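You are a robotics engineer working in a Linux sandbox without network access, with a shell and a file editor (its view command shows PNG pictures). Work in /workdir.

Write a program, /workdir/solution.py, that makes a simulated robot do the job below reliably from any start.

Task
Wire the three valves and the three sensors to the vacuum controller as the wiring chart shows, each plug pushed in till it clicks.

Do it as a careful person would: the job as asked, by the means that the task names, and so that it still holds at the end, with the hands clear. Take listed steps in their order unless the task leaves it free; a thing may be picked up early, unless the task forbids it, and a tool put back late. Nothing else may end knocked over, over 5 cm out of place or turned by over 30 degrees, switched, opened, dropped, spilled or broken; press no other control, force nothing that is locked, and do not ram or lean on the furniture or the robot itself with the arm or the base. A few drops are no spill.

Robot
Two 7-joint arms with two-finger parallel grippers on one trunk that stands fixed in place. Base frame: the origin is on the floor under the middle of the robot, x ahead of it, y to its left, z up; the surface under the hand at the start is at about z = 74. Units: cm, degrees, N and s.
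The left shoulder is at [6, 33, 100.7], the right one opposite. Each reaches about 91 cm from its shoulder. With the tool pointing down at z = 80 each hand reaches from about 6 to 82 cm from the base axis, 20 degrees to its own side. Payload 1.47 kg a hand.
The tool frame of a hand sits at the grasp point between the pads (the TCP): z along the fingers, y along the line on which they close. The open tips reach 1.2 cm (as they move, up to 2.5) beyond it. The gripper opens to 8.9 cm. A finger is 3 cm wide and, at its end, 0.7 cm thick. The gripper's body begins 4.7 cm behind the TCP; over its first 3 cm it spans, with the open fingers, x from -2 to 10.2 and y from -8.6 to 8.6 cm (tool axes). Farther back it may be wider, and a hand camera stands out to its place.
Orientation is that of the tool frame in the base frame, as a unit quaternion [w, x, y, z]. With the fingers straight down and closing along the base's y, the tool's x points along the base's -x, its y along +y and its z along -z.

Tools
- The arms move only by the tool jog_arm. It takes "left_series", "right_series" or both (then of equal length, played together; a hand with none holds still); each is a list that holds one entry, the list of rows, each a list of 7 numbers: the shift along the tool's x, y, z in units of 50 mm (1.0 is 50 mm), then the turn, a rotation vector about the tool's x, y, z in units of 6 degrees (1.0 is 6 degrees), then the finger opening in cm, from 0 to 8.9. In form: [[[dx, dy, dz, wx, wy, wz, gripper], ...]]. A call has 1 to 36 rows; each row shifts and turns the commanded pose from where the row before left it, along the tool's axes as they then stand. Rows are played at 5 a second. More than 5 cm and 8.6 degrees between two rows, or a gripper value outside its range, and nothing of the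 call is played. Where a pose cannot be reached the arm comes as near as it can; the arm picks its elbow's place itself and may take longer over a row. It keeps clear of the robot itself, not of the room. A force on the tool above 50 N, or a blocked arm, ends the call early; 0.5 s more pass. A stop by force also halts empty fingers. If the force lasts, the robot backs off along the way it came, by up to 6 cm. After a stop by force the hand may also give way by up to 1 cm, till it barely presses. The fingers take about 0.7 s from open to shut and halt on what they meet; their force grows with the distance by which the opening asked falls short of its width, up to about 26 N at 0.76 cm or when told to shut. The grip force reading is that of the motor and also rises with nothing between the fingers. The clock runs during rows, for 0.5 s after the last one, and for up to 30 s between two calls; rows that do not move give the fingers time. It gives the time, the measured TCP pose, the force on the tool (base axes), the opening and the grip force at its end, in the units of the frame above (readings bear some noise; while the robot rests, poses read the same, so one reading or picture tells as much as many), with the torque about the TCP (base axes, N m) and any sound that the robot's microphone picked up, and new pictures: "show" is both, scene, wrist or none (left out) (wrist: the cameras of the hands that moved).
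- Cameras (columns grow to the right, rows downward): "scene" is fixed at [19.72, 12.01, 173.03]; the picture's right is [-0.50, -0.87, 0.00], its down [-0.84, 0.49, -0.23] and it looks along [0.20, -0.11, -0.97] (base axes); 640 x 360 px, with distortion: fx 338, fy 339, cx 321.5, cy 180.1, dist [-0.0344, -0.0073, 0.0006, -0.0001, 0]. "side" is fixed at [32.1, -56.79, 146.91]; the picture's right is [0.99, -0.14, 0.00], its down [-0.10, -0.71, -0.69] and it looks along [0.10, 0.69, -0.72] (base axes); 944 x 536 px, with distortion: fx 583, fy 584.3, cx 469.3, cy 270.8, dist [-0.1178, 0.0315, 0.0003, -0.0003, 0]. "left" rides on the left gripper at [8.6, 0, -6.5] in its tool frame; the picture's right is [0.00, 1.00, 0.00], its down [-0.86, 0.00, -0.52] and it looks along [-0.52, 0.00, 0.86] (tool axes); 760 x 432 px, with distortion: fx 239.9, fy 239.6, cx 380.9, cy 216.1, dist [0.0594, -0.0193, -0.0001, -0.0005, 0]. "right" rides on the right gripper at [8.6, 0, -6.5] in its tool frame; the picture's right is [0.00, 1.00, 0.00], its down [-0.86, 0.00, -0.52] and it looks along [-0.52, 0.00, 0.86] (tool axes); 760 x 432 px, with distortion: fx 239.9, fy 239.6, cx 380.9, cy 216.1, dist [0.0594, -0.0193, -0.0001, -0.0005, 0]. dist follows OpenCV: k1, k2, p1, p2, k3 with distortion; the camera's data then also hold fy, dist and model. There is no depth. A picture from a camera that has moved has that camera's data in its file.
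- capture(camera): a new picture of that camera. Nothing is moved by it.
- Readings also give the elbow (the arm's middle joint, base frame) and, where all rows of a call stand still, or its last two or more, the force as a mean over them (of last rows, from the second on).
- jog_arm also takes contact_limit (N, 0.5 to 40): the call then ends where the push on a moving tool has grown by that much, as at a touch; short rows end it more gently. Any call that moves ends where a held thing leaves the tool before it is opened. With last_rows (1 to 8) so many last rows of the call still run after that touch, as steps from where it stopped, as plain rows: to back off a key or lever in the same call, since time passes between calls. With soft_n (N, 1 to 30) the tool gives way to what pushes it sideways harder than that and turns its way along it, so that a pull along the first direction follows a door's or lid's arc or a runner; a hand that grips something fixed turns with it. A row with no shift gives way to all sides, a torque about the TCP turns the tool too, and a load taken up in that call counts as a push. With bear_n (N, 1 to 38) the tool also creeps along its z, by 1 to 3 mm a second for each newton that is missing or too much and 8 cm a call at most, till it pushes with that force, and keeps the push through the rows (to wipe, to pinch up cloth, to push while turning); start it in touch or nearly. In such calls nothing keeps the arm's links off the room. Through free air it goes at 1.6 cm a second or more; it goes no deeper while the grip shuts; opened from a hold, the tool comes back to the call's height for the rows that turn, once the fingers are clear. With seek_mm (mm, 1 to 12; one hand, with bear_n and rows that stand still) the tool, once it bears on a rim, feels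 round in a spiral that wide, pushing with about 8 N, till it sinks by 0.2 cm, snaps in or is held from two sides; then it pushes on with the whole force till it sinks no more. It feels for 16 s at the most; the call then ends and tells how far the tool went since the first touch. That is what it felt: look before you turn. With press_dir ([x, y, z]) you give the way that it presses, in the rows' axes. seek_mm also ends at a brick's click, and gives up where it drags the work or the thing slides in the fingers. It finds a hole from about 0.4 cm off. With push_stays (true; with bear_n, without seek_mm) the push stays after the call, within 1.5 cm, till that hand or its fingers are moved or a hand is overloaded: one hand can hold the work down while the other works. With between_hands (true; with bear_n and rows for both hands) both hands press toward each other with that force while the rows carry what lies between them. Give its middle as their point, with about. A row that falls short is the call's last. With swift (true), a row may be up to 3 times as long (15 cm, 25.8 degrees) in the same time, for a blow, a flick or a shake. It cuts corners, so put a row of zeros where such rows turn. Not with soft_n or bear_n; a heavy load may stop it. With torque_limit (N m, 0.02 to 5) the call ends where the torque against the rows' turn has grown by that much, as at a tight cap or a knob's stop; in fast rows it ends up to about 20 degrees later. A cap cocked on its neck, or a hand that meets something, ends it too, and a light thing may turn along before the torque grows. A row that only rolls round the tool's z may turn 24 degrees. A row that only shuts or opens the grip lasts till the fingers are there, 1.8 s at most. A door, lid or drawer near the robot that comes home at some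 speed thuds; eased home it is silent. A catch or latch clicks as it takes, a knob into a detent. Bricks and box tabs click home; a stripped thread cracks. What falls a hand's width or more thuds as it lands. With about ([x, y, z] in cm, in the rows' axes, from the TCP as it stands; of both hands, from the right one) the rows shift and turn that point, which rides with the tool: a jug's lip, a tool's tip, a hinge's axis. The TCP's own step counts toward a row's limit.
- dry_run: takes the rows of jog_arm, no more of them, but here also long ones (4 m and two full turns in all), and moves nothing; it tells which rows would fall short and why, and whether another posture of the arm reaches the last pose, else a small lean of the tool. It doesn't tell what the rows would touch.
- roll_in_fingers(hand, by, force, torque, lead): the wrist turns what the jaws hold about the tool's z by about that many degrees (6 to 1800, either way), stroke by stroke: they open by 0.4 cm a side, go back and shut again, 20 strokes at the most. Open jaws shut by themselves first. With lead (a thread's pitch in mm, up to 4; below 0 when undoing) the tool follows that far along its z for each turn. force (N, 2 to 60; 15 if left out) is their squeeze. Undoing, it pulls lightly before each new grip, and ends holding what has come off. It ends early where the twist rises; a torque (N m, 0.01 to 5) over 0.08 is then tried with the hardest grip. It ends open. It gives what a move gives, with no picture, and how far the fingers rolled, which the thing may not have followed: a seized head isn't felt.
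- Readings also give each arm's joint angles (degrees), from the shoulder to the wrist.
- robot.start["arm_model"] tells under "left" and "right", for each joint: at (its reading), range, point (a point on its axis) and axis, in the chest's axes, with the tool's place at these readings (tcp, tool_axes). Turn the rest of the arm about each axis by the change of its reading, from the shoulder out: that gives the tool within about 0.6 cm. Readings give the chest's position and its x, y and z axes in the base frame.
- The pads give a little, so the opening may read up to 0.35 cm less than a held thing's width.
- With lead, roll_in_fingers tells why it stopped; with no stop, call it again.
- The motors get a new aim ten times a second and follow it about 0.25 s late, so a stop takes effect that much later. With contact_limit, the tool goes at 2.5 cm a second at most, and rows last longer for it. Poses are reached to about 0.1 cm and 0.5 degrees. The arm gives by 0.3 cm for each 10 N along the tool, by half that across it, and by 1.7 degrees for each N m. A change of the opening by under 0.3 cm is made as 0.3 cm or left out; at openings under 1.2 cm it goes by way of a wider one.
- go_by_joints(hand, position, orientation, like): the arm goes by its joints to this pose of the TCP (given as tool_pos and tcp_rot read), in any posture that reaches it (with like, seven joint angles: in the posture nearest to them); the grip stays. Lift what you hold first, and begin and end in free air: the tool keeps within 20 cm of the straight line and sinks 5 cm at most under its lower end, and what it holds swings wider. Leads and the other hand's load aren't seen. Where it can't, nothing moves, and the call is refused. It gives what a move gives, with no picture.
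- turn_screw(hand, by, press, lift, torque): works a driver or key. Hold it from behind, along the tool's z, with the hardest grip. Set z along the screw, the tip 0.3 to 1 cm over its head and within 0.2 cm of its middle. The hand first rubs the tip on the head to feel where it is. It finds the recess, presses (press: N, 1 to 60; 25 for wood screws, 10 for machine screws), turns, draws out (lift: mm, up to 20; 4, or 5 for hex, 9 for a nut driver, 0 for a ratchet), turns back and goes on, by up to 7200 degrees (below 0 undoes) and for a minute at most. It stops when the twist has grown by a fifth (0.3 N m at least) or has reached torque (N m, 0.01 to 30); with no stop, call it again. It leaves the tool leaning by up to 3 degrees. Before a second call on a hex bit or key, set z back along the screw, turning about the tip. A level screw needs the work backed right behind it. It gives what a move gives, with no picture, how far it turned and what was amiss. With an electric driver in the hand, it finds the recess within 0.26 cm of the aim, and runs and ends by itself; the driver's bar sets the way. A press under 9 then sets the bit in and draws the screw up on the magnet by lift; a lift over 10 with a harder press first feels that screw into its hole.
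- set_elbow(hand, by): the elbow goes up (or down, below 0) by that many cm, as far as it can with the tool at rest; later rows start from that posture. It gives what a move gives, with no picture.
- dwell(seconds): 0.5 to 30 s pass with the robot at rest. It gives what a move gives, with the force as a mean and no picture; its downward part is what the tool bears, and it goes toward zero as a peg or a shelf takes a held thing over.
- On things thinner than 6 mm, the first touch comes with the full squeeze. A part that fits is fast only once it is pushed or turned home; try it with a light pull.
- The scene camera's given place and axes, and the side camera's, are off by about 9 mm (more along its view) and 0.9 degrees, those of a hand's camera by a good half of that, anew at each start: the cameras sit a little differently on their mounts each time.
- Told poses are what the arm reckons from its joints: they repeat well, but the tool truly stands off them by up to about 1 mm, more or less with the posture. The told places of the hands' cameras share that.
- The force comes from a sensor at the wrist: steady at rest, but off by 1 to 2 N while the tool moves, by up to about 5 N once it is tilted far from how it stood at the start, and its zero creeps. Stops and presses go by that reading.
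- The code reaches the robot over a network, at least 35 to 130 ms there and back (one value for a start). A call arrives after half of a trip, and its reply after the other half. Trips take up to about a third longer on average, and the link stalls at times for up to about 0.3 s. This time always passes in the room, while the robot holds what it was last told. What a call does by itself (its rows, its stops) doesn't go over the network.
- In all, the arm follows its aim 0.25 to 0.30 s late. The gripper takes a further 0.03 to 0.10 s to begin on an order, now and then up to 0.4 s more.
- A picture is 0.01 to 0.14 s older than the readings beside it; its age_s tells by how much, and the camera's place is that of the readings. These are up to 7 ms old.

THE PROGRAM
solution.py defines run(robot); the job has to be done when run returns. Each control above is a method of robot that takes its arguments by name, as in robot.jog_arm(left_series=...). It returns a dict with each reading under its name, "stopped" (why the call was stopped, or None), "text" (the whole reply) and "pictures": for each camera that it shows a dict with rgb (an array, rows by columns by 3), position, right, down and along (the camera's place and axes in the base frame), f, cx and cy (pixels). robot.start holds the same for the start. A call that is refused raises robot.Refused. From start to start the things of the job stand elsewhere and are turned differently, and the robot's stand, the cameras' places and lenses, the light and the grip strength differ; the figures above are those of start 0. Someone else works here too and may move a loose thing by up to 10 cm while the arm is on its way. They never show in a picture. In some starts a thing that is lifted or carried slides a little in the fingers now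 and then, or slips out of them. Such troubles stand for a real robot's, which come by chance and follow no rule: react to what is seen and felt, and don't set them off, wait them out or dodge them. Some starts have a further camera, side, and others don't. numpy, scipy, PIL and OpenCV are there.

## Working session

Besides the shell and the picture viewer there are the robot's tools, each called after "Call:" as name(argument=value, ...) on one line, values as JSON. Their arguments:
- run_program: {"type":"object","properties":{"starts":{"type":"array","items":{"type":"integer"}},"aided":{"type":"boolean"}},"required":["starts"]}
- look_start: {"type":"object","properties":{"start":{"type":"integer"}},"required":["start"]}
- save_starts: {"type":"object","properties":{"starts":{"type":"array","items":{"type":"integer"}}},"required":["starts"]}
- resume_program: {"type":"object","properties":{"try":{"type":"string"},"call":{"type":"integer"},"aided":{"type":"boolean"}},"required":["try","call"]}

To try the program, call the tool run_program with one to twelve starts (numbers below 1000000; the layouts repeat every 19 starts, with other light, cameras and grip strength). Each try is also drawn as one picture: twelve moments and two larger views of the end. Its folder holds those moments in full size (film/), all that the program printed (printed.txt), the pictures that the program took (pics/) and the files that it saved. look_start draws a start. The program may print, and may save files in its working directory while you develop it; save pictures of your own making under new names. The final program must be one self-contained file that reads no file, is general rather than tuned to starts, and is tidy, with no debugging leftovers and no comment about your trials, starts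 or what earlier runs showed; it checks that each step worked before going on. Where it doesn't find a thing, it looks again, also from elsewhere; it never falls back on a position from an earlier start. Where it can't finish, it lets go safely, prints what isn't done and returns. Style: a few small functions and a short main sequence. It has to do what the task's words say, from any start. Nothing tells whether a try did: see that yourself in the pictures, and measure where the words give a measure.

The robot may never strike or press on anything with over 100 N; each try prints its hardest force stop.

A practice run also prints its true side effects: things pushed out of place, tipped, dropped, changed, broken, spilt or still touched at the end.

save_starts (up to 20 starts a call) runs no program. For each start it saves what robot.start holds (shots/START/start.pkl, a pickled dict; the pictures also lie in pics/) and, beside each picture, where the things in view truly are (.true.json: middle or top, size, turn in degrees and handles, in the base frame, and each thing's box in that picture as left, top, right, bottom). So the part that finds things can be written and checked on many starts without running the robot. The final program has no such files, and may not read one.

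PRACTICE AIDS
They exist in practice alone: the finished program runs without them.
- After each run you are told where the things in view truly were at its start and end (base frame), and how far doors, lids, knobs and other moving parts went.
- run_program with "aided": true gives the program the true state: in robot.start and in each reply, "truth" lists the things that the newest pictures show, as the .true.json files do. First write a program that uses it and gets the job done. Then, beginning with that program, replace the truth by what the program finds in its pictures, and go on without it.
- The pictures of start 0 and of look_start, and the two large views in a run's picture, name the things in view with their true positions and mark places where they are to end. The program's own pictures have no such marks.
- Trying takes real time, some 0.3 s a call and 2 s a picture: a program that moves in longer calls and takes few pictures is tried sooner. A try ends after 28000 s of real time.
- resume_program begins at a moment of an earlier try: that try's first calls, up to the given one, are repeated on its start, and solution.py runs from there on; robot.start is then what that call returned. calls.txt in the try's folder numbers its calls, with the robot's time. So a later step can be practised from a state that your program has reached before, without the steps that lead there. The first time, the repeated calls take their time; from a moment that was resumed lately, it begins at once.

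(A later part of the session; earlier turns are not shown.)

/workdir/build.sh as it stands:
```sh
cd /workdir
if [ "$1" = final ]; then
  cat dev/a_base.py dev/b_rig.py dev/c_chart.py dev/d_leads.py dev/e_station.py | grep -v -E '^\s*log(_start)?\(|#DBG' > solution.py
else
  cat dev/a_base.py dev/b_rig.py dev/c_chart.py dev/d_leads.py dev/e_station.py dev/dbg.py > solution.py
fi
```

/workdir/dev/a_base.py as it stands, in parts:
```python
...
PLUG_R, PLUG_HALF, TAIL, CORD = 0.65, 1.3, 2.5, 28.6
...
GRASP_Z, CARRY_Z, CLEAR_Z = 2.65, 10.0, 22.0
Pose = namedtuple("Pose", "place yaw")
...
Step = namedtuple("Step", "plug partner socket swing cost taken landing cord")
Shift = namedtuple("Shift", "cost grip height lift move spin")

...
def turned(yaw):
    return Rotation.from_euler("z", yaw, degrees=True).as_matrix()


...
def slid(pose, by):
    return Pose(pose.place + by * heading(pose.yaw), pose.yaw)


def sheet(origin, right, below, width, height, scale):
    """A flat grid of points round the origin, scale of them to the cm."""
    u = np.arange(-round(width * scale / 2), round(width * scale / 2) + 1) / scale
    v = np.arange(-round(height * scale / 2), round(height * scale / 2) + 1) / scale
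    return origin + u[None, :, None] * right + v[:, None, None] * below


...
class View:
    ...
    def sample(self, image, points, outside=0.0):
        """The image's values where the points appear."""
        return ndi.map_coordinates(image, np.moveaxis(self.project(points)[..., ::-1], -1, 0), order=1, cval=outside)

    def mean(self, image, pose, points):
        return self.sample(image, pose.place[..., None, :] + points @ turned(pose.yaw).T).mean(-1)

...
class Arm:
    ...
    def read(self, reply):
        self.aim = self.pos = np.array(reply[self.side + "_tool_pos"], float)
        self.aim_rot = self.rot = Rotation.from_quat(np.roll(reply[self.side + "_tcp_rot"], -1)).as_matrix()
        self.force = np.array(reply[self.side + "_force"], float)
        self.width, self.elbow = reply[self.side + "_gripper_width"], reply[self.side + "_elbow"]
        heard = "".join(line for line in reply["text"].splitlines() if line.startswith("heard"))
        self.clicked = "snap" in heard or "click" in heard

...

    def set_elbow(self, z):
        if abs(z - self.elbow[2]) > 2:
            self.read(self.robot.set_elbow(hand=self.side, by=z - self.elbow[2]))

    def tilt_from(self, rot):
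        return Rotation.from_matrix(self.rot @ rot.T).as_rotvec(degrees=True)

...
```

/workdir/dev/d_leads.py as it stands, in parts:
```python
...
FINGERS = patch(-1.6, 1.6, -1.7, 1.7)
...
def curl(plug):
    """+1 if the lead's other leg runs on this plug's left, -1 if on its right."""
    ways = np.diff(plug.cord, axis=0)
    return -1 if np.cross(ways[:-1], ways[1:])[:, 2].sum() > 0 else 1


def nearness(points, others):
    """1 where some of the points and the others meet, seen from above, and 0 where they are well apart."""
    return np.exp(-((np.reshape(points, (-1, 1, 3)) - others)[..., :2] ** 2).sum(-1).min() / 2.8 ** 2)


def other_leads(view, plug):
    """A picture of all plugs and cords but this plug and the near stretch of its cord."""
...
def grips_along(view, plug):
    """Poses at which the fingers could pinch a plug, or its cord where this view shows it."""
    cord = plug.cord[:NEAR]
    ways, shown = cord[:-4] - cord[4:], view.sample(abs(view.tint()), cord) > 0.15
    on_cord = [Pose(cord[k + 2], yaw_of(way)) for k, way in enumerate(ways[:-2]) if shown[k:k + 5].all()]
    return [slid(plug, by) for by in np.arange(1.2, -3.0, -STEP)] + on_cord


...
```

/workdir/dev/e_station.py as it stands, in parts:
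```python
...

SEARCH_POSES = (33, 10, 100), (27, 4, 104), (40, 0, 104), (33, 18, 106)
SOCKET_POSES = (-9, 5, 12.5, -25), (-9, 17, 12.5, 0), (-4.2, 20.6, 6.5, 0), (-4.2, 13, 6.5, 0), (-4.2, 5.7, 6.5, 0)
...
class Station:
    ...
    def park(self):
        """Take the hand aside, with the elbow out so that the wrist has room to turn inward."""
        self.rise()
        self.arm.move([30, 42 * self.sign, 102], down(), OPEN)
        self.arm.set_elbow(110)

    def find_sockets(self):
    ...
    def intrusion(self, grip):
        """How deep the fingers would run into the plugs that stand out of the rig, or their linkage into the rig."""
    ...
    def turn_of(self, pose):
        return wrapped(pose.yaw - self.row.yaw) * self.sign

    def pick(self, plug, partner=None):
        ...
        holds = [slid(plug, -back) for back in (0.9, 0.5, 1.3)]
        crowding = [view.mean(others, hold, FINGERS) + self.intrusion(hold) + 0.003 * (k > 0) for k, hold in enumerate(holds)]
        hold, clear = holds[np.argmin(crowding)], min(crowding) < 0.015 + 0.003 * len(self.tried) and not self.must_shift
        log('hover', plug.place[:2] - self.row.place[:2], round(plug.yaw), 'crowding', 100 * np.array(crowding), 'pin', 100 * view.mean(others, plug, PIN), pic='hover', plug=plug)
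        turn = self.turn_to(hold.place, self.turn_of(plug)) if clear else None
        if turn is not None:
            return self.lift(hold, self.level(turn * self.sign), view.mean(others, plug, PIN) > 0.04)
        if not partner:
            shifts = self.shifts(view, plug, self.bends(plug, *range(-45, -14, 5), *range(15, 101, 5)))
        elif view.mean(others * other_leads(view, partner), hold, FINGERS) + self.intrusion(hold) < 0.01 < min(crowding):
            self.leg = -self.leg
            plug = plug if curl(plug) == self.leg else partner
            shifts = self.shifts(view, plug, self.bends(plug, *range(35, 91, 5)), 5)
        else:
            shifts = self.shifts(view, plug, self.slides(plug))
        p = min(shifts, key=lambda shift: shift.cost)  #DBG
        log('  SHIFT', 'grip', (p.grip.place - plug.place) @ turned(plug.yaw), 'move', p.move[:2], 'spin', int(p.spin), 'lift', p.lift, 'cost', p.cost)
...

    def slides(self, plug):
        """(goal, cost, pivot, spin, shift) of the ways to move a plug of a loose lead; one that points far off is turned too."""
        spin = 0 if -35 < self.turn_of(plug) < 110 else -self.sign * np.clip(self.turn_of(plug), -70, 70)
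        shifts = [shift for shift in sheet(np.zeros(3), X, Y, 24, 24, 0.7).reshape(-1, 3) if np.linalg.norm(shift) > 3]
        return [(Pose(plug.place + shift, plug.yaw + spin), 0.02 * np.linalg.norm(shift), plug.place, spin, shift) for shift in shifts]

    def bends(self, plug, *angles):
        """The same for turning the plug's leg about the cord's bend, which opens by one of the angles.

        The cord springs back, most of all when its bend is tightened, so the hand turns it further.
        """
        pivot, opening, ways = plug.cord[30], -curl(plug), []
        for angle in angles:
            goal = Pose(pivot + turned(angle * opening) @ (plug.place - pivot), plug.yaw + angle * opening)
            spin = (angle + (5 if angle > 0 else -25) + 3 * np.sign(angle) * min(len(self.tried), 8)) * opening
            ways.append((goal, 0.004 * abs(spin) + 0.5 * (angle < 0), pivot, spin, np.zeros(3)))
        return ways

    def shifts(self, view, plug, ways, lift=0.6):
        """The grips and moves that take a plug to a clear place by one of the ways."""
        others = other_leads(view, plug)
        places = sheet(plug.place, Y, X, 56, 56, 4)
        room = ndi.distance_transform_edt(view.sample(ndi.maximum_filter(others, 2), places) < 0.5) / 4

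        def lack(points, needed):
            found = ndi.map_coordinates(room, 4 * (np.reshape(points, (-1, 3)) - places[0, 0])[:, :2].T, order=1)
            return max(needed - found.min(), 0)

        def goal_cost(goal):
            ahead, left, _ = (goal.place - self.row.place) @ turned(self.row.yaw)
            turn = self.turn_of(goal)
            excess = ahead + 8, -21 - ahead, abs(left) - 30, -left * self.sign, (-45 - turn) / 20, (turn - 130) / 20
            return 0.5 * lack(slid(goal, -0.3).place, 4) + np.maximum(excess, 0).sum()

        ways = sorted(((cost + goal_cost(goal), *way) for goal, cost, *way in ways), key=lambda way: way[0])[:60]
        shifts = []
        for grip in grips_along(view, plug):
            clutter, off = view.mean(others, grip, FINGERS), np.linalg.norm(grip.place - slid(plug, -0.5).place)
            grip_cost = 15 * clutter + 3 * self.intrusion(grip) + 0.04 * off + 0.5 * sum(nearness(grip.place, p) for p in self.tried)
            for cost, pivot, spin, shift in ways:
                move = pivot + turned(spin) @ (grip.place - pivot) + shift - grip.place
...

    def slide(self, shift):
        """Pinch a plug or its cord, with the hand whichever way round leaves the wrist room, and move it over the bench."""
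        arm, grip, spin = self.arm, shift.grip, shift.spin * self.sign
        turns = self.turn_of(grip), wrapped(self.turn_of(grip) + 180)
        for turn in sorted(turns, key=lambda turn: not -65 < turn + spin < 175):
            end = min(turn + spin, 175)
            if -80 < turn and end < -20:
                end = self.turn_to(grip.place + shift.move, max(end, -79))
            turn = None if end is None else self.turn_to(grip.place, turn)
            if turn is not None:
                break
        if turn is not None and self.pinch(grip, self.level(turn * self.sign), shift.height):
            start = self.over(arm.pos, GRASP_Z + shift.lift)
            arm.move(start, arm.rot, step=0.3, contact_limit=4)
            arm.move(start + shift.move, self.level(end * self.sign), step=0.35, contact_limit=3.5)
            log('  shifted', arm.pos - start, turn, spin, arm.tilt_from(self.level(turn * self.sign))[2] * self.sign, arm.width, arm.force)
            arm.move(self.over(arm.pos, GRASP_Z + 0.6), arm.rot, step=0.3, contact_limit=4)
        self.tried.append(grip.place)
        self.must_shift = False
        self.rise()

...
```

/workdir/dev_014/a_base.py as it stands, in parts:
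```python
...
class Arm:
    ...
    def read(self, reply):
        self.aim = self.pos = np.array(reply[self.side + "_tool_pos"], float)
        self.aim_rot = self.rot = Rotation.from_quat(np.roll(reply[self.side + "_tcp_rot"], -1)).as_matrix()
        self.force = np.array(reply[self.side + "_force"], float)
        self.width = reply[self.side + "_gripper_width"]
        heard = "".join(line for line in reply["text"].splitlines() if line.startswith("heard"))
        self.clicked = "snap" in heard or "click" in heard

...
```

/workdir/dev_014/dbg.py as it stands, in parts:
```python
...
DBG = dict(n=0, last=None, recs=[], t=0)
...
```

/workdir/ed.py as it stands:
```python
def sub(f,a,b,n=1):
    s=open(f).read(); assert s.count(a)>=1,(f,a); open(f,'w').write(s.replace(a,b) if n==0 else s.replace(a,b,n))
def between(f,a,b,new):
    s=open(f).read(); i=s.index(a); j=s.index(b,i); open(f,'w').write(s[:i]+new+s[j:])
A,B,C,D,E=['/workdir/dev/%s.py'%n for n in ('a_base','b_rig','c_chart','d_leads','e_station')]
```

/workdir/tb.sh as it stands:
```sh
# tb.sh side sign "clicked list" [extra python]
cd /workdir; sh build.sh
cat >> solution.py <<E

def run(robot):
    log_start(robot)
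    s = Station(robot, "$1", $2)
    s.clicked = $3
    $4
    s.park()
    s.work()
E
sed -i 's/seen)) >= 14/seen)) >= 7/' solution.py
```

```bash
cd /workdir && cat > /tmp/e.py <<'EOF'
from ed import *
between(A, "    def set_elbow(self", "    def tilt_from(self", '''    def take_posture(self, joints):
        """Keep the tool's pose but bring the joints near these angles."""
        quat = np.roll(Rotation.from_matrix(self.rot).as_quat(), 1)
        self.read(self.robot.go_by_joints(hand=self.side, position=self.pos.tolist(), orientation=quat.tolist(), like=joints))

''')
sub(A, '''        self.width, self.elbow = reply[self.side + "_gripper_width"], reply[self.side + "_elbow"]
''', '''        self.width = reply[self.side + "_gripper_width"]
        self.elbow = reply[self.side + "_elbow"]  #DBG
''')
sub(E, "        self.arm.set_elbow(110)\n", "        self.arm.take_posture(ELBOW_OUT)\n")
sub(E, "SEARCH_POSES =", "ELBOW_OUT = [-118, 80, 139, 140, -44, 110, -145]\nSEARCH_POSES =")
EOF
PYTHONPATH=. python3 /tmp/e.py; sh build.sh; f() { grep -v "^#" runs/021_start$1/log.txt | grep -E "PLAN|SECOND|hover|SHIFT|shifted|TOUCH|BAD|INSERT|turn|FAIL|SNAG|STOPPED" | sed 's/TRUE.*//' | cut -c1-130 | awk -v a=$2 -v b=$3 '$1>a && $1<b'; }; f 0 225 520; echo; f 17 140 240; echo; f 18 100 200
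```

```text
  229 INSERT 7 True time 390.50
  231 SECOND 7 [-13. -17.] -66
  233 [026_hover] hover [-13.36 -17.2 ] -65 crowding [0.  0.3 0.3] pin 0.00 
  255 INSERT 9 True time 437.90
  257 PLAN ((10 0 [-5. -9.] -5) (8 0 [ -7. -26.] -26)) 4.53
  259 [029_hover] hover [-5.32 -8.64] 0 crowding [0.   8.34 0.3 ] pin 0.00 
  284 INSERT 10 True time 487.60
  286 SECOND 10 [-5. -7.] 35
  288 [032_hover] hover [-4.54 -7.28] 34 crowding [17.34 59.43  2.15] pin 36.45 
  288   SHIFT grip [-2.4  0.   0. ] move [-5.51  4.48] spin 35 lift 0.60 cost 1.88
  296   shifted [-5.14  4.24 -0.02] 146.24 -35 -33.65 1.33 [ 0.8 -0.4 -0.3]
  299   RISE SNAG 10.89 [ 0.9 -0.2 -2.5]
  301   RISE SNAG 11.46 [-0.2  0.1 -2.2]
  305 SECOND 10 [-7. -5.] 60
  307 [034_hover] hover [-7.44 -5.02] 57 crowding [7.8  8.02 7.54] pin 0.00 
  307   SHIFT grip [-10.55   0.73  -0.35] move [-1.12  0.88] spin 23 lift 0.60 cost 3.14
  316   shifted [-1.14  0.91  0.  ] -37.26 -23 -23.66 0.29 [ 0.8  0.5 -1.2]
  321 SECOND 10 [-8. -5.] 49
  323 [036_hover] hover [-7.61 -5.16] 48 crowding [7.56 8.66 5.4 ] pin 0.00 
  323   SHIFT grip [-12.24   0.07  -0.35] move [-0.83  0.34] spin 26 lift 0.60 cost 3.11
  331   shifted [-0.82  0.32 -0.01] 133.87 -26 -26.05 0.32 [ 1.   0.2 -0.8]
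  336 SECOND 10 [-8. -5.] 57
  338 [038_hover] hover [-8.45 -4.99] 57 crowding [7.75 7.99 6.88] pin 0.00 
  338   SHIFT grip [-4.27 -0.07 -0.35] move [-8.89  1.78] spin 54 lift 0.60 cost 3.65
  346   shifted [-3.36  0.71  0.09] 123.09 -54 -22.22 0.29 [ 3.2 -0.6 -0.5]
  349   RISE SNAG 9.86 [ 1.6  0.2 -2.5]
  351   RISE SNAG 10.80 [ 1.8  0.  -3.3]
  353   RISE SNAG 10.09 [-1.1  0.5 -1.8]
  355   RISE SNAG 11.39 [ 2.   0.4 -3.9]
  359 SECOND 10 [-10.  -5.] 66
  361 [040_hover] hover [-9.81 -4.9 ] 69 crowding [7.39 7.69 7.69] pin 0.00 
  361   SHIFT grip [ 1.2 -0.   0. ] move [-12.03   1.37] spin 47 lift 0.60 cost 3.55
  369   shifted [-12.     1.29  -0.02] 111.08 -47 -47.89 1.28 [ 1.4  0.1 -0.7]
  374 SECOND 10 [-20.  -4.] 136
  376 [042_hover] hover [-19.98  -3.63] 136 crowding [0.  0.3 0.3] pin 0.00 
  376   SHIFT grip [1.2 0.  0. ] move [12.22 -2.08] spin -55 lift 0.60 cost 4.87
  384   shifted [12.22 -2.01  0.05] 43.65 55 55.27 1.28 [ 0.2  0.2 -0.5]
  389 SECOND 10 [-9. -6.] 67
  391 [044_hover] hover [-8.85 -6.04] 66 crowding [7.32 7.91 5.14] pin 0.00 
  391   SHIFT grip [-12.03   1.81  -0.35] move [-1.17  0.54] spin 38 lift 0.60 cost 4.17
  399   shifted [-1.3   0.51 -0.05] 143.58 -38 -37.57 0.32 [ 0.9 -0.1 -0.5]
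  404 SECOND 10 [-10.  -5.] 66
  406 [046_hover] hover [-9.77 -5.3 ] 67 crowding [8.06 8.29 8.29] pin 0.00 
  406   SHIFT grip [1.2 0.  0. ] move [-14.5    0.58] spin 56 lift 0.60 cost 4.04
  414   shifted [-14.4    0.48   0.  ] 113.26 -56 -56.13 1.25 [ 1.4  0.3 -0.2]
  419 SECOND 10 [-22.  -5.] 149
  421 [048_hover] hover [-22.24  -4.61] 150 crowding [0.  0.3 0.3] pin 0.00 
  421   SHIFT grip [-5.6   0.11 -0.35] move [ 8.12 -5.95] spin -84 lift 0.60 cost 5.23
  429   shifted [ 8.19 -5.85  0.01] 34.70 84 83.70 0.29 [ 0.6  1.  -0.3]
  434 SECOND 10 [ -3. -11.] 52
  436 [050_hover] hover [ -3.12 -11.6 ] 42 crowding [163.99 164.96 151.65] pin 0.00 
  436   SHIFT grip [-10.1    0.46  -0.35] move [-2.37  3.53] spin 84 lift 0.60 cost 5.32
  442   pinch [0.01 0.03 0.61] TOUCH
  446 SECOND 10 [ -3. -11.] 42
  448 [052_hover] hover [ -3.13 -11.1 ] 40 crowding [140.56 180.86 123.37] pin 0.00 
  448   SHIFT grip [-8.74 -0.36 -0.35] move [-4.81  4.5 ] spin 79 lift 0.60 cost 4.34
  453   pinch [0.11 0.08 0.24] TOUCH
  456   shifted [-0.16  0.46  0.02] 160.78 -79 -7.49 0.32 [3.4 0.  0.1]
  461 SECOND 10 [ -3. -11.] 36
  463 [054_hover] hover [ -3.09 -11.06] 39 crowding [136.64 176.94 121.48] pin 0.00 
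  463   SHIFT grip [-3.91 -0.08 -0.35] move [-10.4    6.02] spin 74 lift 0.60 cost 3.16
  471   shifted [-7.36  4.32  0.03] 140.18 -74 -53.26 0.29 [ 1.9  0.  -0.5]
  474   RISE SNAG 9.40 [ 1.1 -0.3 -1.5]
  476   RISE SNAG 12.29 [ 1.6  0.2 -2.7]
  480 SECOND 10 [-10.  -5.] 78
  482 [056_hover] hover [-10.39  -5.18] 78 crowding [1.69 0.43 4.81] pin 0.00 
  506 INSERT 6 True time 1025.80
  508 PLAN ((8 0 [ -7. -26.] -26)) 0.87
  510 [059_hover] hover [ -7.02 -25.55] 2 crowding [0.  0.3 0.3] pin 0.00

  143 INSERT 0 True time 253.80
  145 PLAN ((3 70 [-14.  11.] 18)) 4.59
  147 [017_hover] hover [-14.33  11.28] -12 crowding [3.76 4.93 4.06] pin 8.34 
  147   SHIFT grip [-2.  0.  0.] move [-4.29 -5.71] spin 0 lift 0.60 cost 0.88
  155   shifted [-4.25 -5.62 -0.03] -11.27 0 -0.75 1.29 [0.1 0.1 0. ]
  160 PLAN ((3 70 [-18.   5.] 18)) 2.94
  162 [019_hover] hover [-18.55   5.32] -32 crowding [0.  0.3 0.3] pin 0.00 
  186 INSERT 3 True time 337.10
  188 SECOND 3 [-12.  19.] 59
  190 [022_hover] hover [-11.95  18.74] 61 crowding [1.82 1.46 2.85] pin 38.96 
  198   LIFT STOPPED 7.52 [ 3.1  2.2 -1.3] 1.22
  205 SECOND 3 [-12.  18.] 67
  207 [024_hover] hover [-12.36  17.98] 67 crowding [2.11 2.31 2.5 ] pin 26.32 
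  207   SHIFT grip [0. 0. 0.] move [-6.16  0.5 ] spin 25 lift 0.60 cost 0.33
  212   pinch [ 0.02 -0.07  0.28] TOUCH
  215   shifted [-6.17  0.47  0.03] 67.05 25 24.78 1.29 [0.1 0.  0.3]
  220 SECOND 3 [-18.  19.] 95
  222 [026_hover] hover [-18.5   18.88] 96 crowding [0.  0.3 0.3] pin 0.00 

  102 INSERT 4 True time 180.40
  104 SECOND 4 [-9. 25.] 63
  106 [012_hover] hover [-8.94 24.96] 64 crowding [0.  0.3 0.3] pin 0.00 
  127 INSERT 0 True time 225.90
  129 PLAN ((3 70 [-15.   5.] 18)) 14.68
  131 [015_hover] hover [-15.37   4.94] -85 crowding [25.39 26.57 25.29] pin 0.00 
  131   SHIFT grip [-8.08  0.12 -0.35] move [-10.    -7.34] spin 70 lift 0.60 cost 0.37
  139   shifted [-9.32 -6.85 -0.05] 94.82 70.00 66.07 0.32 [ 1.4  0.4 -0.1]
  144 PLAN ((3 70 [-19.   4.] 18)) 5.94
  146 [017_hover] hover [-18.66   3.63] -56 crowding [0.05 0.32 0.32] pin 0.00 
  170 INSERT 3 True time 321.70
  172 SECOND 3 [-16.   6.] -112
  174 [020_hover] hover [-15.83   5.7 ] -113 crowding [5.96 6.26 7.05] pin 0.00 
  174   SHIFT grip [-5.73 -2.5  -0.35] move [-2.39 -5.61] spin 85 lift 0.60 cost 1.97
  182   shifted [-0.9  -2.53  0.07] 73.12 85 37.91 0.32 [1.6 0.8 0.5]
  185   RISE SNAG 12.01 [ 3.4  0.5 -2.4]
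  189 SECOND 3 [-13.   6.] -101
  191 [022_hover] hover [-13.26   6.21] -102 crowding [19.04 12.15 23.58] pin 0.00 
  191   SHIFT grip [-7.42 -4.24 -0.35] move [-4.06 -2.49] spin 78 lift 0.60 cost 2.64
  199   shifted [-4.02 -2.48 -0.02] 45.20 78 77.83 0.36 [ 0.1 -0.6  0.1]
```

```bash
cd /workdir && python3 recs.py 021_start0 4 1.1 crop=200,20,560,280 27 29 32 34 38 40 42 46 48 50 54 56 && cp v/z.png v/z1.png && python3 recs.py 021_start18 4 1.1 crop=200,20,560,280 15 17 20 22 && python3 -c "
import cv2,numpy as np
cv2.imwrite('v/z.png',np.vstack([cv2.imread('v/z1.png'),cv2.imread('v/z.png')]))"
```

```text
(no output)
```

View /workdir/v/z.png

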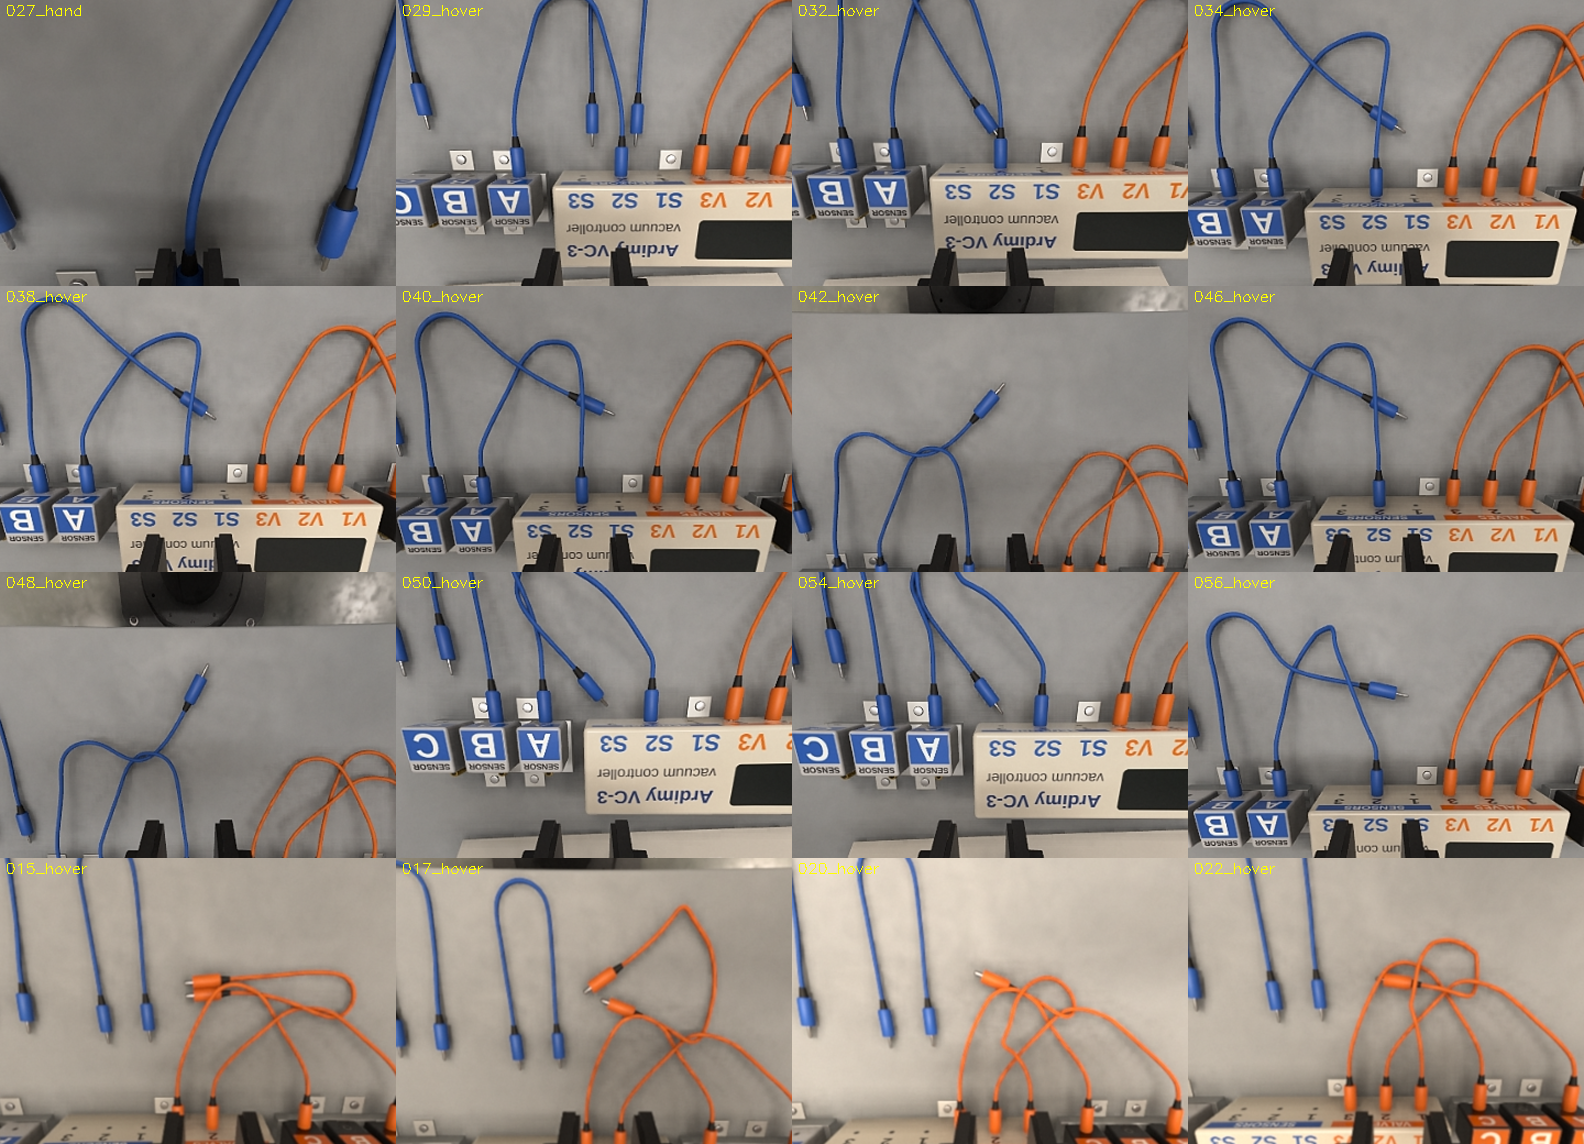

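```bash
cd /workdir && cat > /tmp/e.py <<'EOF'
from ed import *
sub(A, 'Shift = namedtuple("Shift", "cost grip height lift move spin")', 'Way = namedtuple("Way", "cost goal pivot spin offset")\nShift = namedtuple("Shift", "cost goal grip height lift move spin")')
between(E, "    def slides(self", "    def slide(self", '''    def slides(self, plug):
        """The ways to move a plug straight over the bench; one that points far off is turned too."""
        spin = 0 if -35 < self.turn_of(plug) < 110 else -self.sign * np.clip(self.turn_of(plug), -80, 80)
        offsets = [offset for offset in sheet(np.zeros(3), X, Y, 24, 24, 0.7).reshape(-1, 3) if np.linalg.norm(offset) > 3]
        return [Way(0.02 * np.linalg.norm(offset), Pose(plug.place + offset, plug.yaw + spin), plug.place, spin, offset) for offset in offsets]

    def pulls(self, plug):
        """The slides that neither tighten a cord's bend nor draw it taut, its other end being plugged in."""
        def span(pose):
            return np.linalg.norm(slid(pose, -TAIL).place - plug.cord[-1])

        return [way._replace(cost=way.cost + 0.3) for way in self.slides(plug) if span(plug) - 1 < span(way.goal) < CORD - 5]

    def bends(self, plug, *angles):
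        """The ways to turn a plug's leg about the cord's bend, which opens by one of the angles.

        The cord springs back, most of all when its bend is tightened, so the hand turns it further.
        """
        pivot, opening, ways = plug.cord[30], -curl(plug), []
        for angle in angles:
            goal = Pose(pivot + turned(angle * opening) @ (plug.place - pivot), plug.yaw + angle * opening)
            spin = (angle + (5 if angle > 0 else -25) + 3 * np.sign(angle) * min(len(self.tried), 4)) * opening
            ways.append(Way(0.004 * abs(spin) + 0.5 * (angle < 0), goal, pivot, spin, np.zeros(3)))
        return ways

    def shifts(self, view, plug, ways, lift=0.6):
        """The grips and moves that take a plug to a clear place by one of the ways."""
        others = other_leads(view, plug)
        places = sheet(plug.place, Y, X, 56, 56, 4)
        room = ndi.distance_transform_edt(view.sample(ndi.maximum_filter(others, 2), places) < 0.5) / 4

        def lack(points, needed):
            found = ndi.map_coordinates(room, 4 * (np.reshape(points, (-1, 3)) - places[0, 0])[:, :2].T, order=1)
            return max(needed - found.min(), 0)

        def goal_cost(goal):
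            ahead, left, _ = (goal.place - self.row.place) @ turned(self.row.yaw)
            turn = self.turn_of(goal)
            excess = ahead + 8, -21 - ahead, abs(left) - 30, -left * self.sign, (-55 - turn) / 20, (turn - 130) / 20
            repeats = sum(nearness(goal.place, old.goal.place) for old in self.tried)
            return 0.5 * lack(slid(goal, -0.3).place, 4) + np.maximum(excess, 0).sum() + 0.5 * repeats

        ways = sorted((way._replace(cost=way.cost + goal_cost(way.goal)) for way in ways), key=lambda way: way.cost)[:60]
        shifts = []
        for grip in grips_along(view, plug):
            clutter, off = view.mean(others, grip, FINGERS), np.linalg.norm(grip.place - slid(plug, -0.5).place)
            repeats = sum(nearness(grip.place, old.grip.place) for old in self.tried)
            grip_cost = 15 * clutter + 3 * self.intrusion(grip) + 0.04 * off + 0.5 * repeats
            height = GRASP_Z + 0.3 * (off < 1.8 and clutter > 0.01)
            for way in ways:
                move = way.pivot + turned(way.spin) @ (grip.place - way.pivot) + way.offset - grip.place
                path_cost = 0.3 * lack(grip.place + np.outer(np.linspace(0.2, 1, 12), move), 2.2)
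                shifts.append(Shift(way.cost + grip_cost + path_cost, way.goal, grip, height, lift, move, way.spin))
        return shifts

''')
sub(E, "self.bends(plug, *range(-45, -14, 5), *range(15, 101, 5)))", "self.bends(plug, *range(-45, -14, 5), *range(15, 101, 5)) + self.pulls(plug))")
sub(E, "self.tried.append(grip.place)", "self.tried.append(shift)")
EOF
PYTHONPATH=. python3 /tmp/e.py; sh build.sh; cat t_shift.py | head -40
```

```text
exec(open('t_plan.py').read().split("if __name__")[0])
ims=[]
for run,num,sign,anch,filled in [('013_start11',12,1,1,[1,3,5]),('013_start11',14,1,1,[1,3,5]),('013_start11',63,-1,1,[6,7,9,10,11]),('013_start1',46,-1,1,[8,11,6]),('013_start2',16,1,1,[1,3,5]),('013_start11',52,-1,0,[6,7,9,10]),('013_start11',54,-1,0,[6,7,9,10]),('013_start4',22,1,1,[0,2,3,4,5])]:
    r=min([r for r in load(run) if 'hover' in r['name']],key=lambda r:abs(int(r['name'][:3])-num))
    s=station(run,sign); s.filled=filled; view=View(r['pic'],r['mount']); plug=Plug(*r['kw']['plug'])
    im=cv2.resize(np.ascontiguousarray(r['pic']['rgb'][:,:,::-1]),None,fx=1.5,fy=1.5,interpolation=cv2.INTER_CUBIC)
    P=lambda p:np.int32(view.project(p)*1.5+.25)
    t=time.time(); out.clear()
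    others=other_leads(view,plug)
    g,h,m,spin=s.plan_shift(view,others,plug,s.bends(plug) if anch else s.slides(plug)); print(run,r['name'],_fmt(out[-1]),round(time.time()-t,1))
    box=lambda g:P(g.place+np.array([[-1.5,-1.7,0],[1.5,-1.7,0],[1.5,1.7,0],[-1.5,1.7,0]])@turned(g.yaw).T)
    cv2.polylines(im,[box(g),box(Pose(g.place+m,g.yaw+spin))],True,(0,0,255),1)
    cv2.polylines(im,[P(plug.cord[:NEAR]),P(g.place+m+(np.vstack([slid(plug,1.3).place,plug.cord[:20]])-g.place)@turned(spin).T)],False,(0,255,0),1)
    ims.append(im[0:380,340:800])
cv2.imwrite('v/z.png',np.vstack([np.hstack(ims[i:i+4]) for i in (0,4)]))
```

```bash
cd /workdir && cat > /tmp/e.py <<'EOF'
from ed import *
between(E, "        def span(pose):", "    def bends(self", '''        span = plug.cord[0] - plug.cord[-1]
        ways = [way for way in self.slides(plug) if way.offset @ span > -np.linalg.norm(span)]
        return [way._replace(cost=way.cost + 0.3) for way in ways if np.linalg.norm(span + way.offset) < CORD - 5]

''')
EOF
PYTHONPATH=. python3 /tmp/e.py; sed -n '283,286p' runs/021_start0/calls.txt; sed -i 's/    s.work()/    s.work()/' tb.sh; sh tb.sh right -1 "[7,9,10]"
```

```text
283 480.5 s jog_arm
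284 487.6 s jog_arm
285 489.2 s jog_arm
286 489.3 s capture
```

Call:
resume_program(try="021_start0", call=285, aided=true)

```text
start 0: the program ran to its end; ended at 712 s after 128 calls; force stops 0; side effects: none; picture: runs/023_start0/film.png
truly, at the start (base frame, cm): orange lead middle [31.5, 13.6, 74.5]; orange plug middle [40.6, 11.0, 74.6], turned 64.0 degrees; orange plug middle [38.6, 7.6, 74.6], turned 63.0 degrees; orange lead middle [33.6, 18.9, 74.3]; orange plug middle [42.6, 21.6, 74.6], turned 96.0 degrees; orange plug middle [42.8, 18.0, 74.6], turned 98.0 degrees; orange lead middle [31.5, 34.5, 74.3]; orange plug middle [40.9, 33.7, 74.6], turned 71.0 degrees; orange plug middle [39.4, 29.4, 74.6], turned 71.0 degrees; blue lead middle [38.6, -0.2, 74.3]; blue plug middle [48.1, 2.0, 74.6], turned 89.0 degrees; blue plug middle [48.0, -2.6, 74.6], turned 89.0 degrees; blue lead middle [30.3, -5.9, 74.3]; blue plug middle [40.0, -6.5, 74.6], turned 73.0 degrees; blue plug middle [38.7, -10.9, 74.6], turned 73.0 degrees; blue lead middle [37.0, -22.0, 74.3]
truly, at the end (base frame, cm): orange lead middle [43.2, 14.9, 76.2]; orange plug middle [51.8, 21.8, 77.6], turned 90.0 degrees; orange plug middle [51.7, 7.9, 77.6], turned 90.0 degrees; orange lead middle [43.0, 20.8, 75.9]; orange plug middle [51.7, 26.5, 77.6], turned 90.0 degrees; orange plug middle [51.8, 15.5, 77.6], turned 90.0 degrees; orange lead middle [44.2, 21.5, 76.3]; orange plug middle [51.8, 31.2, 77.5], turned 91.0 degrees; orange plug middle [51.8, 11.7, 77.6], turned 90.0 degrees; blue lead middle [43.9, -5.3, 76.5]; blue plug middle [52.0, 4.1, 77.6], turned 91.0 degrees; blue plug middle [52.0, -14.5, 77.6], turned 90.0 degrees; blue lead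 middle [42.9, -4.7, 75.9]; blue plug middle [52.0, 0.3, 77.6], turned 90.0 degrees; blue plug middle [52.0, -9.8, 77.6], turned 90.0 degrees; blue lead middle [43.4, -11.3, 76.5]
```

```bash
cd /workdir && cat > ev.sh <<'EOF'
# ev.sh run_startN [from to]
grep -v "^#" /workdir/runs/$1/log.txt | grep -E "PLAN|SECOND|hover|SHIFT|shifted|TOUCH|BAD|INSERT|turn|FAIL|SNAG|STOPPED|SEEK|SHOVE|PUTBACK|press False|WARN" | sed 's/TRUE.*//; s/  */ /g' | cut -c1-120 | awk -v a=${2:-0} -v b=${3:-9999} '$1>a && $1<b'
EOF
sh ev.sh 023_start0; sed -n '127,129p' runs/021_start18/calls.txt;  sh tb.sh left 1 "[0,2,4,5]"
```

```text
 20 SECOND 10 [-4. -7.] 35
 22 [003_hover] hover [-4.42 -7.27] 34 crowding [25.85 64.8 2.18] pin 37.91 
 22 SHIFT grip [-2. 0. 0.] move [-5.71 -2.86] spin 0 lift 0.60 cost 1.06
 31 shifted [-5.79 -2.76 0.03] -33.63 0 -0.11 1.33 [ 0.5 0. -0.8]
 36 SECOND 10 [-11. -9.] 51
 38 [005_hover] hover [-10.52 -9.55] 49 crowding [0. 0.3 0.3] pin 0.80 
 67 INSERT 6 True time 606.40
 69 PLAN ((8 0 [ -7. -26.] -26)) 0.87
 71 [008_hover] hover [ -6.85 -25.57] 3 crowding [0. 0.3 0.3] pin 0.00
 96 INSERT 8 True time 657.20
 98 SECOND 8 [ -7. -26.] -54
 100 [011_hover] hover [ -7.52 -25.92] -53 crowding [0. 0.3 0.3] pin 0.00
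 123 INSERT 11 True time 704.30
127 225.9 s jog_arm
128 227.8 s jog_arm
129 227.9 s capture
```

Call:
resume_program(try="021_start18", call=128, aided=true)

```text
start 18: the program ran to its end; ended at 726 s after 217 calls; force stops 0; side effects: none; picture: runs/024_start18/film.png
truly, at the start (base frame, cm): orange lead middle [37.9, 11.5, 74.3]; orange plug middle [47.2, 12.9, 74.6], turned 85.0 degrees; orange plug middle [46.8, 8.3, 74.6], turned 85.0 degrees; orange lead middle [28.4, 19.8, 74.3]; orange plug middle [37.8, 20.9, 74.7], turned 82.0 degrees; orange plug middle [37.3, 16.3, 74.6], turned 82.0 degrees; orange lead middle [34.0, 24.4, 74.4]; orange plug middle [41.3, 30.3, 74.6], turned 115.0 degrees; orange plug middle [43.3, 26.2, 74.6], turned 115.0 degrees; blue lead middle [32.3, 2.1, 74.3]; blue plug middle [41.6, 4.8, 74.6], turned 92.0 degrees; blue plug middle [41.8, 0.2, 74.6], turned 92.0 degrees; blue lead middle [31.1, -9.4, 74.3]; blue plug middle [40.7, -7.8, 74.6], turned 86.0 degrees; blue plug middle [40.3, -12.4, 74.6], turned 86.0 degrees; blue lead middle [33.5, -20.5, 74.3]
truly, at the end (base frame, cm): orange lead middle [43.2, 14.8, 75.8]; orange plug middle [51.6, 21.7, 77.5], turned 91.0 degrees; orange plug middle [51.8, 7.9, 77.6], turned 89.0 degrees; orange lead middle [46.2, 24.7, 76.9]; orange plug middle [51.8, 15.5, 77.6], turned 90.0 degrees; orange plug middle [51.7, 26.5, 77.7], turned 84.0 degrees; orange lead middle [44.5, 21.9, 76.4]; orange plug middle [51.7, 31.1, 77.5], turned 92.0 degrees; orange plug middle [51.8, 11.7, 77.6], turned 89.0 degrees; blue lead middle [32.3, 2.1, 74.3]; blue plug middle [41.6, 4.8, 74.7], turned 92.0 degrees; blue plug middle [41.8, 0.2, 74.6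], turned 92.0 degrees; blue lead middle [31.1, -9.4, 74.3]; blue plug middle [40.7, -7.8, 74.6], turned 86.0 degrees; blue plug middle [40.3, -12.4, 74.6], turned 86.0 degrees; blue lead middle [33.5, -20.5, 74.3]
```

```bash
cd /workdir && sh ev.sh 024_start18; grep -E "press|inhand|carried" runs/024_start18/log.txt | cut -c1-140; python3 recs.py 024_start18 4 1.1 crop=200,20,560,280 hover; python3 recs.py 021_start18 1 1 survey >/dev/null; python3 recs.py 024_start18 4 1.1 crop=200,20,560,280 hover
```

```text
 20 PLAN ((1 0 [-14. 5.] 5)) 14.90
 22 [003_hover] hover [-13.87 4.96] -88 crowding [30.67 31.2 29.86] pin 0.00 
 22 SHIFT grip [-6.44 0.59 -0.35] move [-13.77 -5.02] spin 80 lift 0.60 cost 2.50
 27 pinch [ 0.15 -0.04 0.35] TOUCH
 30 shifted [-0.43 -0.18 0.02] 76.83 80.00 3.91 0.24 [1.5 0.3 0.7]
 35 PLAN ((1 0 [-16. 5.] 6)) 13.20
 37 [005_hover] hover [-15.7 5.18] -85 crowding [22.21 24.71 19.91] pin 0.68 
 37 SHIFT grip [-10.73 4.69 -0.35] move [-18.32 0.29] spin 80 lift 0.60 cost 2.05
 45 shifted [-1.04 -0.04 0.04] 68.69 80.00 5.85 0.43 [1.6 0.5 0.4]
 50 PLAN ((1 0 [-15. 4.] 5)) 14.36
 52 [007_hover] hover [-14.89 4.67] -96 crowding [25.78 28.35 23.5 ] pin 0.00 
 52 SHIFT grip [-3.94 0.05 -0.35] move [-9.95 8.65] spin 80 lift 0.60 cost 1.52
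 60 shifted [-0.55 0.61 0.05] 82.00 80.00 6.12 0.43 [1.9 0.5 0.4]
 65 PLAN ((3 70 [-17. 5.] 18)) 14.05
 67 [009_hover] hover [-16.74 5.29] -90 crowding [18.65 21.2 16.56] pin 0.00 
 67 SHIFT grip [-12.86 2.62 -0.35] move [0.88 0.45] spin 49 lift 5 cost 5.01
 75 shifted [1.09 0.54 0.07] 82.72 49 48.93 0.43 [ 2.3 1.7 -1.4]
 78 RISE SNAG 10.55 [ 2.7 0.8 -2.3]
 82 PLAN ((1 0 [-13. 7.] 7)) 5.59
 84 [011_hover] hover [-13.11 7.02] -128 crowding [5.08 8.36 2.68] pin 2.32 
 84 SHIFT grip [1.2 0. 0. ] move [ 6.17 23.11] spin -107 lift 5 cost 3.20
 93 shifted [ 6.24 23.12 0.04] 67.05 -107 -107.69 1.27 [-0.1 -0.6 -0.4]
 98 PLAN ((3 0 [-14. 10.] 25)) 3.49
 100 [013_hover] hover [-13.56 10.35] -108 crowding [4.12 2.67 6.58] pin 15.42 
 100 SHIFT grip [0. 0. 0.] move [-7.14 11.43] spin 80 lift 0.60 cost 1.08
 108 shifted [-0.81 1.68 0.06] 71.23 80.00 12.92 1.27 [ 2.9 -0.8 0. ]
 113 PLAN ((1 -30 [-12. 26.] 12)) 4.94
 115 [015_hover] hover [-12.17 26.04] 133 crowding [0. 0.3 0.3] pin 0.00 
 141 INSERT 1 True time 552.10
 143 SECOND 1 [-18. 8.] -138
 145 [018_hover] hover [-17.88 8.06] -136 crowding [0.07 0.3 1.38] pin 0.00 
 145 SHIFT grip [-0.4 0. 0. ] move [-1.94 2.91] spin 80 lift 0.60 cost 0.43
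 153 shifted [-1.99 2.9 0. ] 43.56 80.00 79.89 1.25 [0.2 0. 0.1]
 158 SECOND 1 [-22. 11.] -113
 160 [020_hover] hover [-21.78 10.61] -114 crowding [0. 0.3 0.3] pin 0.00 
 160 SHIFT grip [-0.4 0. 0. ] move [ 0.93 -4.43] spin 80 lift 0.60 cost 0.45
 168 shifted [ 0.95 -4.3 -0.05] 66.04 80.00 79.58 1.25 [0.1 0.1 0. ]
 173 SECOND 1 [-22. 7.] -93
 175 [022_hover] hover [-21.61 6.98] -94 crowding [0. 0.3 0.3] pin 0.00 
 175 SHIFT grip [ 1.2 -0. 0. ] move [ 4.1 -3.37] spin 80 lift 0.60 cost 0.58
 183 shifted [ 4.15 -3.41 0.09] 86.66 80.00 79.86 1.27 [0.5 0.9 0.2]
 188 SECOND 1 [-19. 4.] -76
 190 [024_hover] hover [-19.19 3.68] -75 crowding [0. 0.3 0.3] pin 0.00 
 212 INSERT 3 True time 715.60
  125   carried [-0.11 -0.04  0.06] [ 0.5 -0.2  0.1] 1.25 
  126 [016_hand] inhand -0.46 2.32 2.78 1.25 TRUE [-0.95 -0.01  1.85] yaw 65.0 tilt 82
  138   press True [ 0.18 -0.05  0.01] [-23.2  -0.6  -2.1] peak 23.50
  199   carried [ 0.05 -0.12 -0.05] [-0.8 -0.4  0.2] 1.27 
  200 [025_hand] inhand -0.86 2.18 3.04 1.27 TRUE [-0.88  0.06  2.05] yaw 90.0 tilt 90
  209   press True [-0.11 -0.13  0.03] [-16.6  -2.3  -3.4] peak 21.10
```

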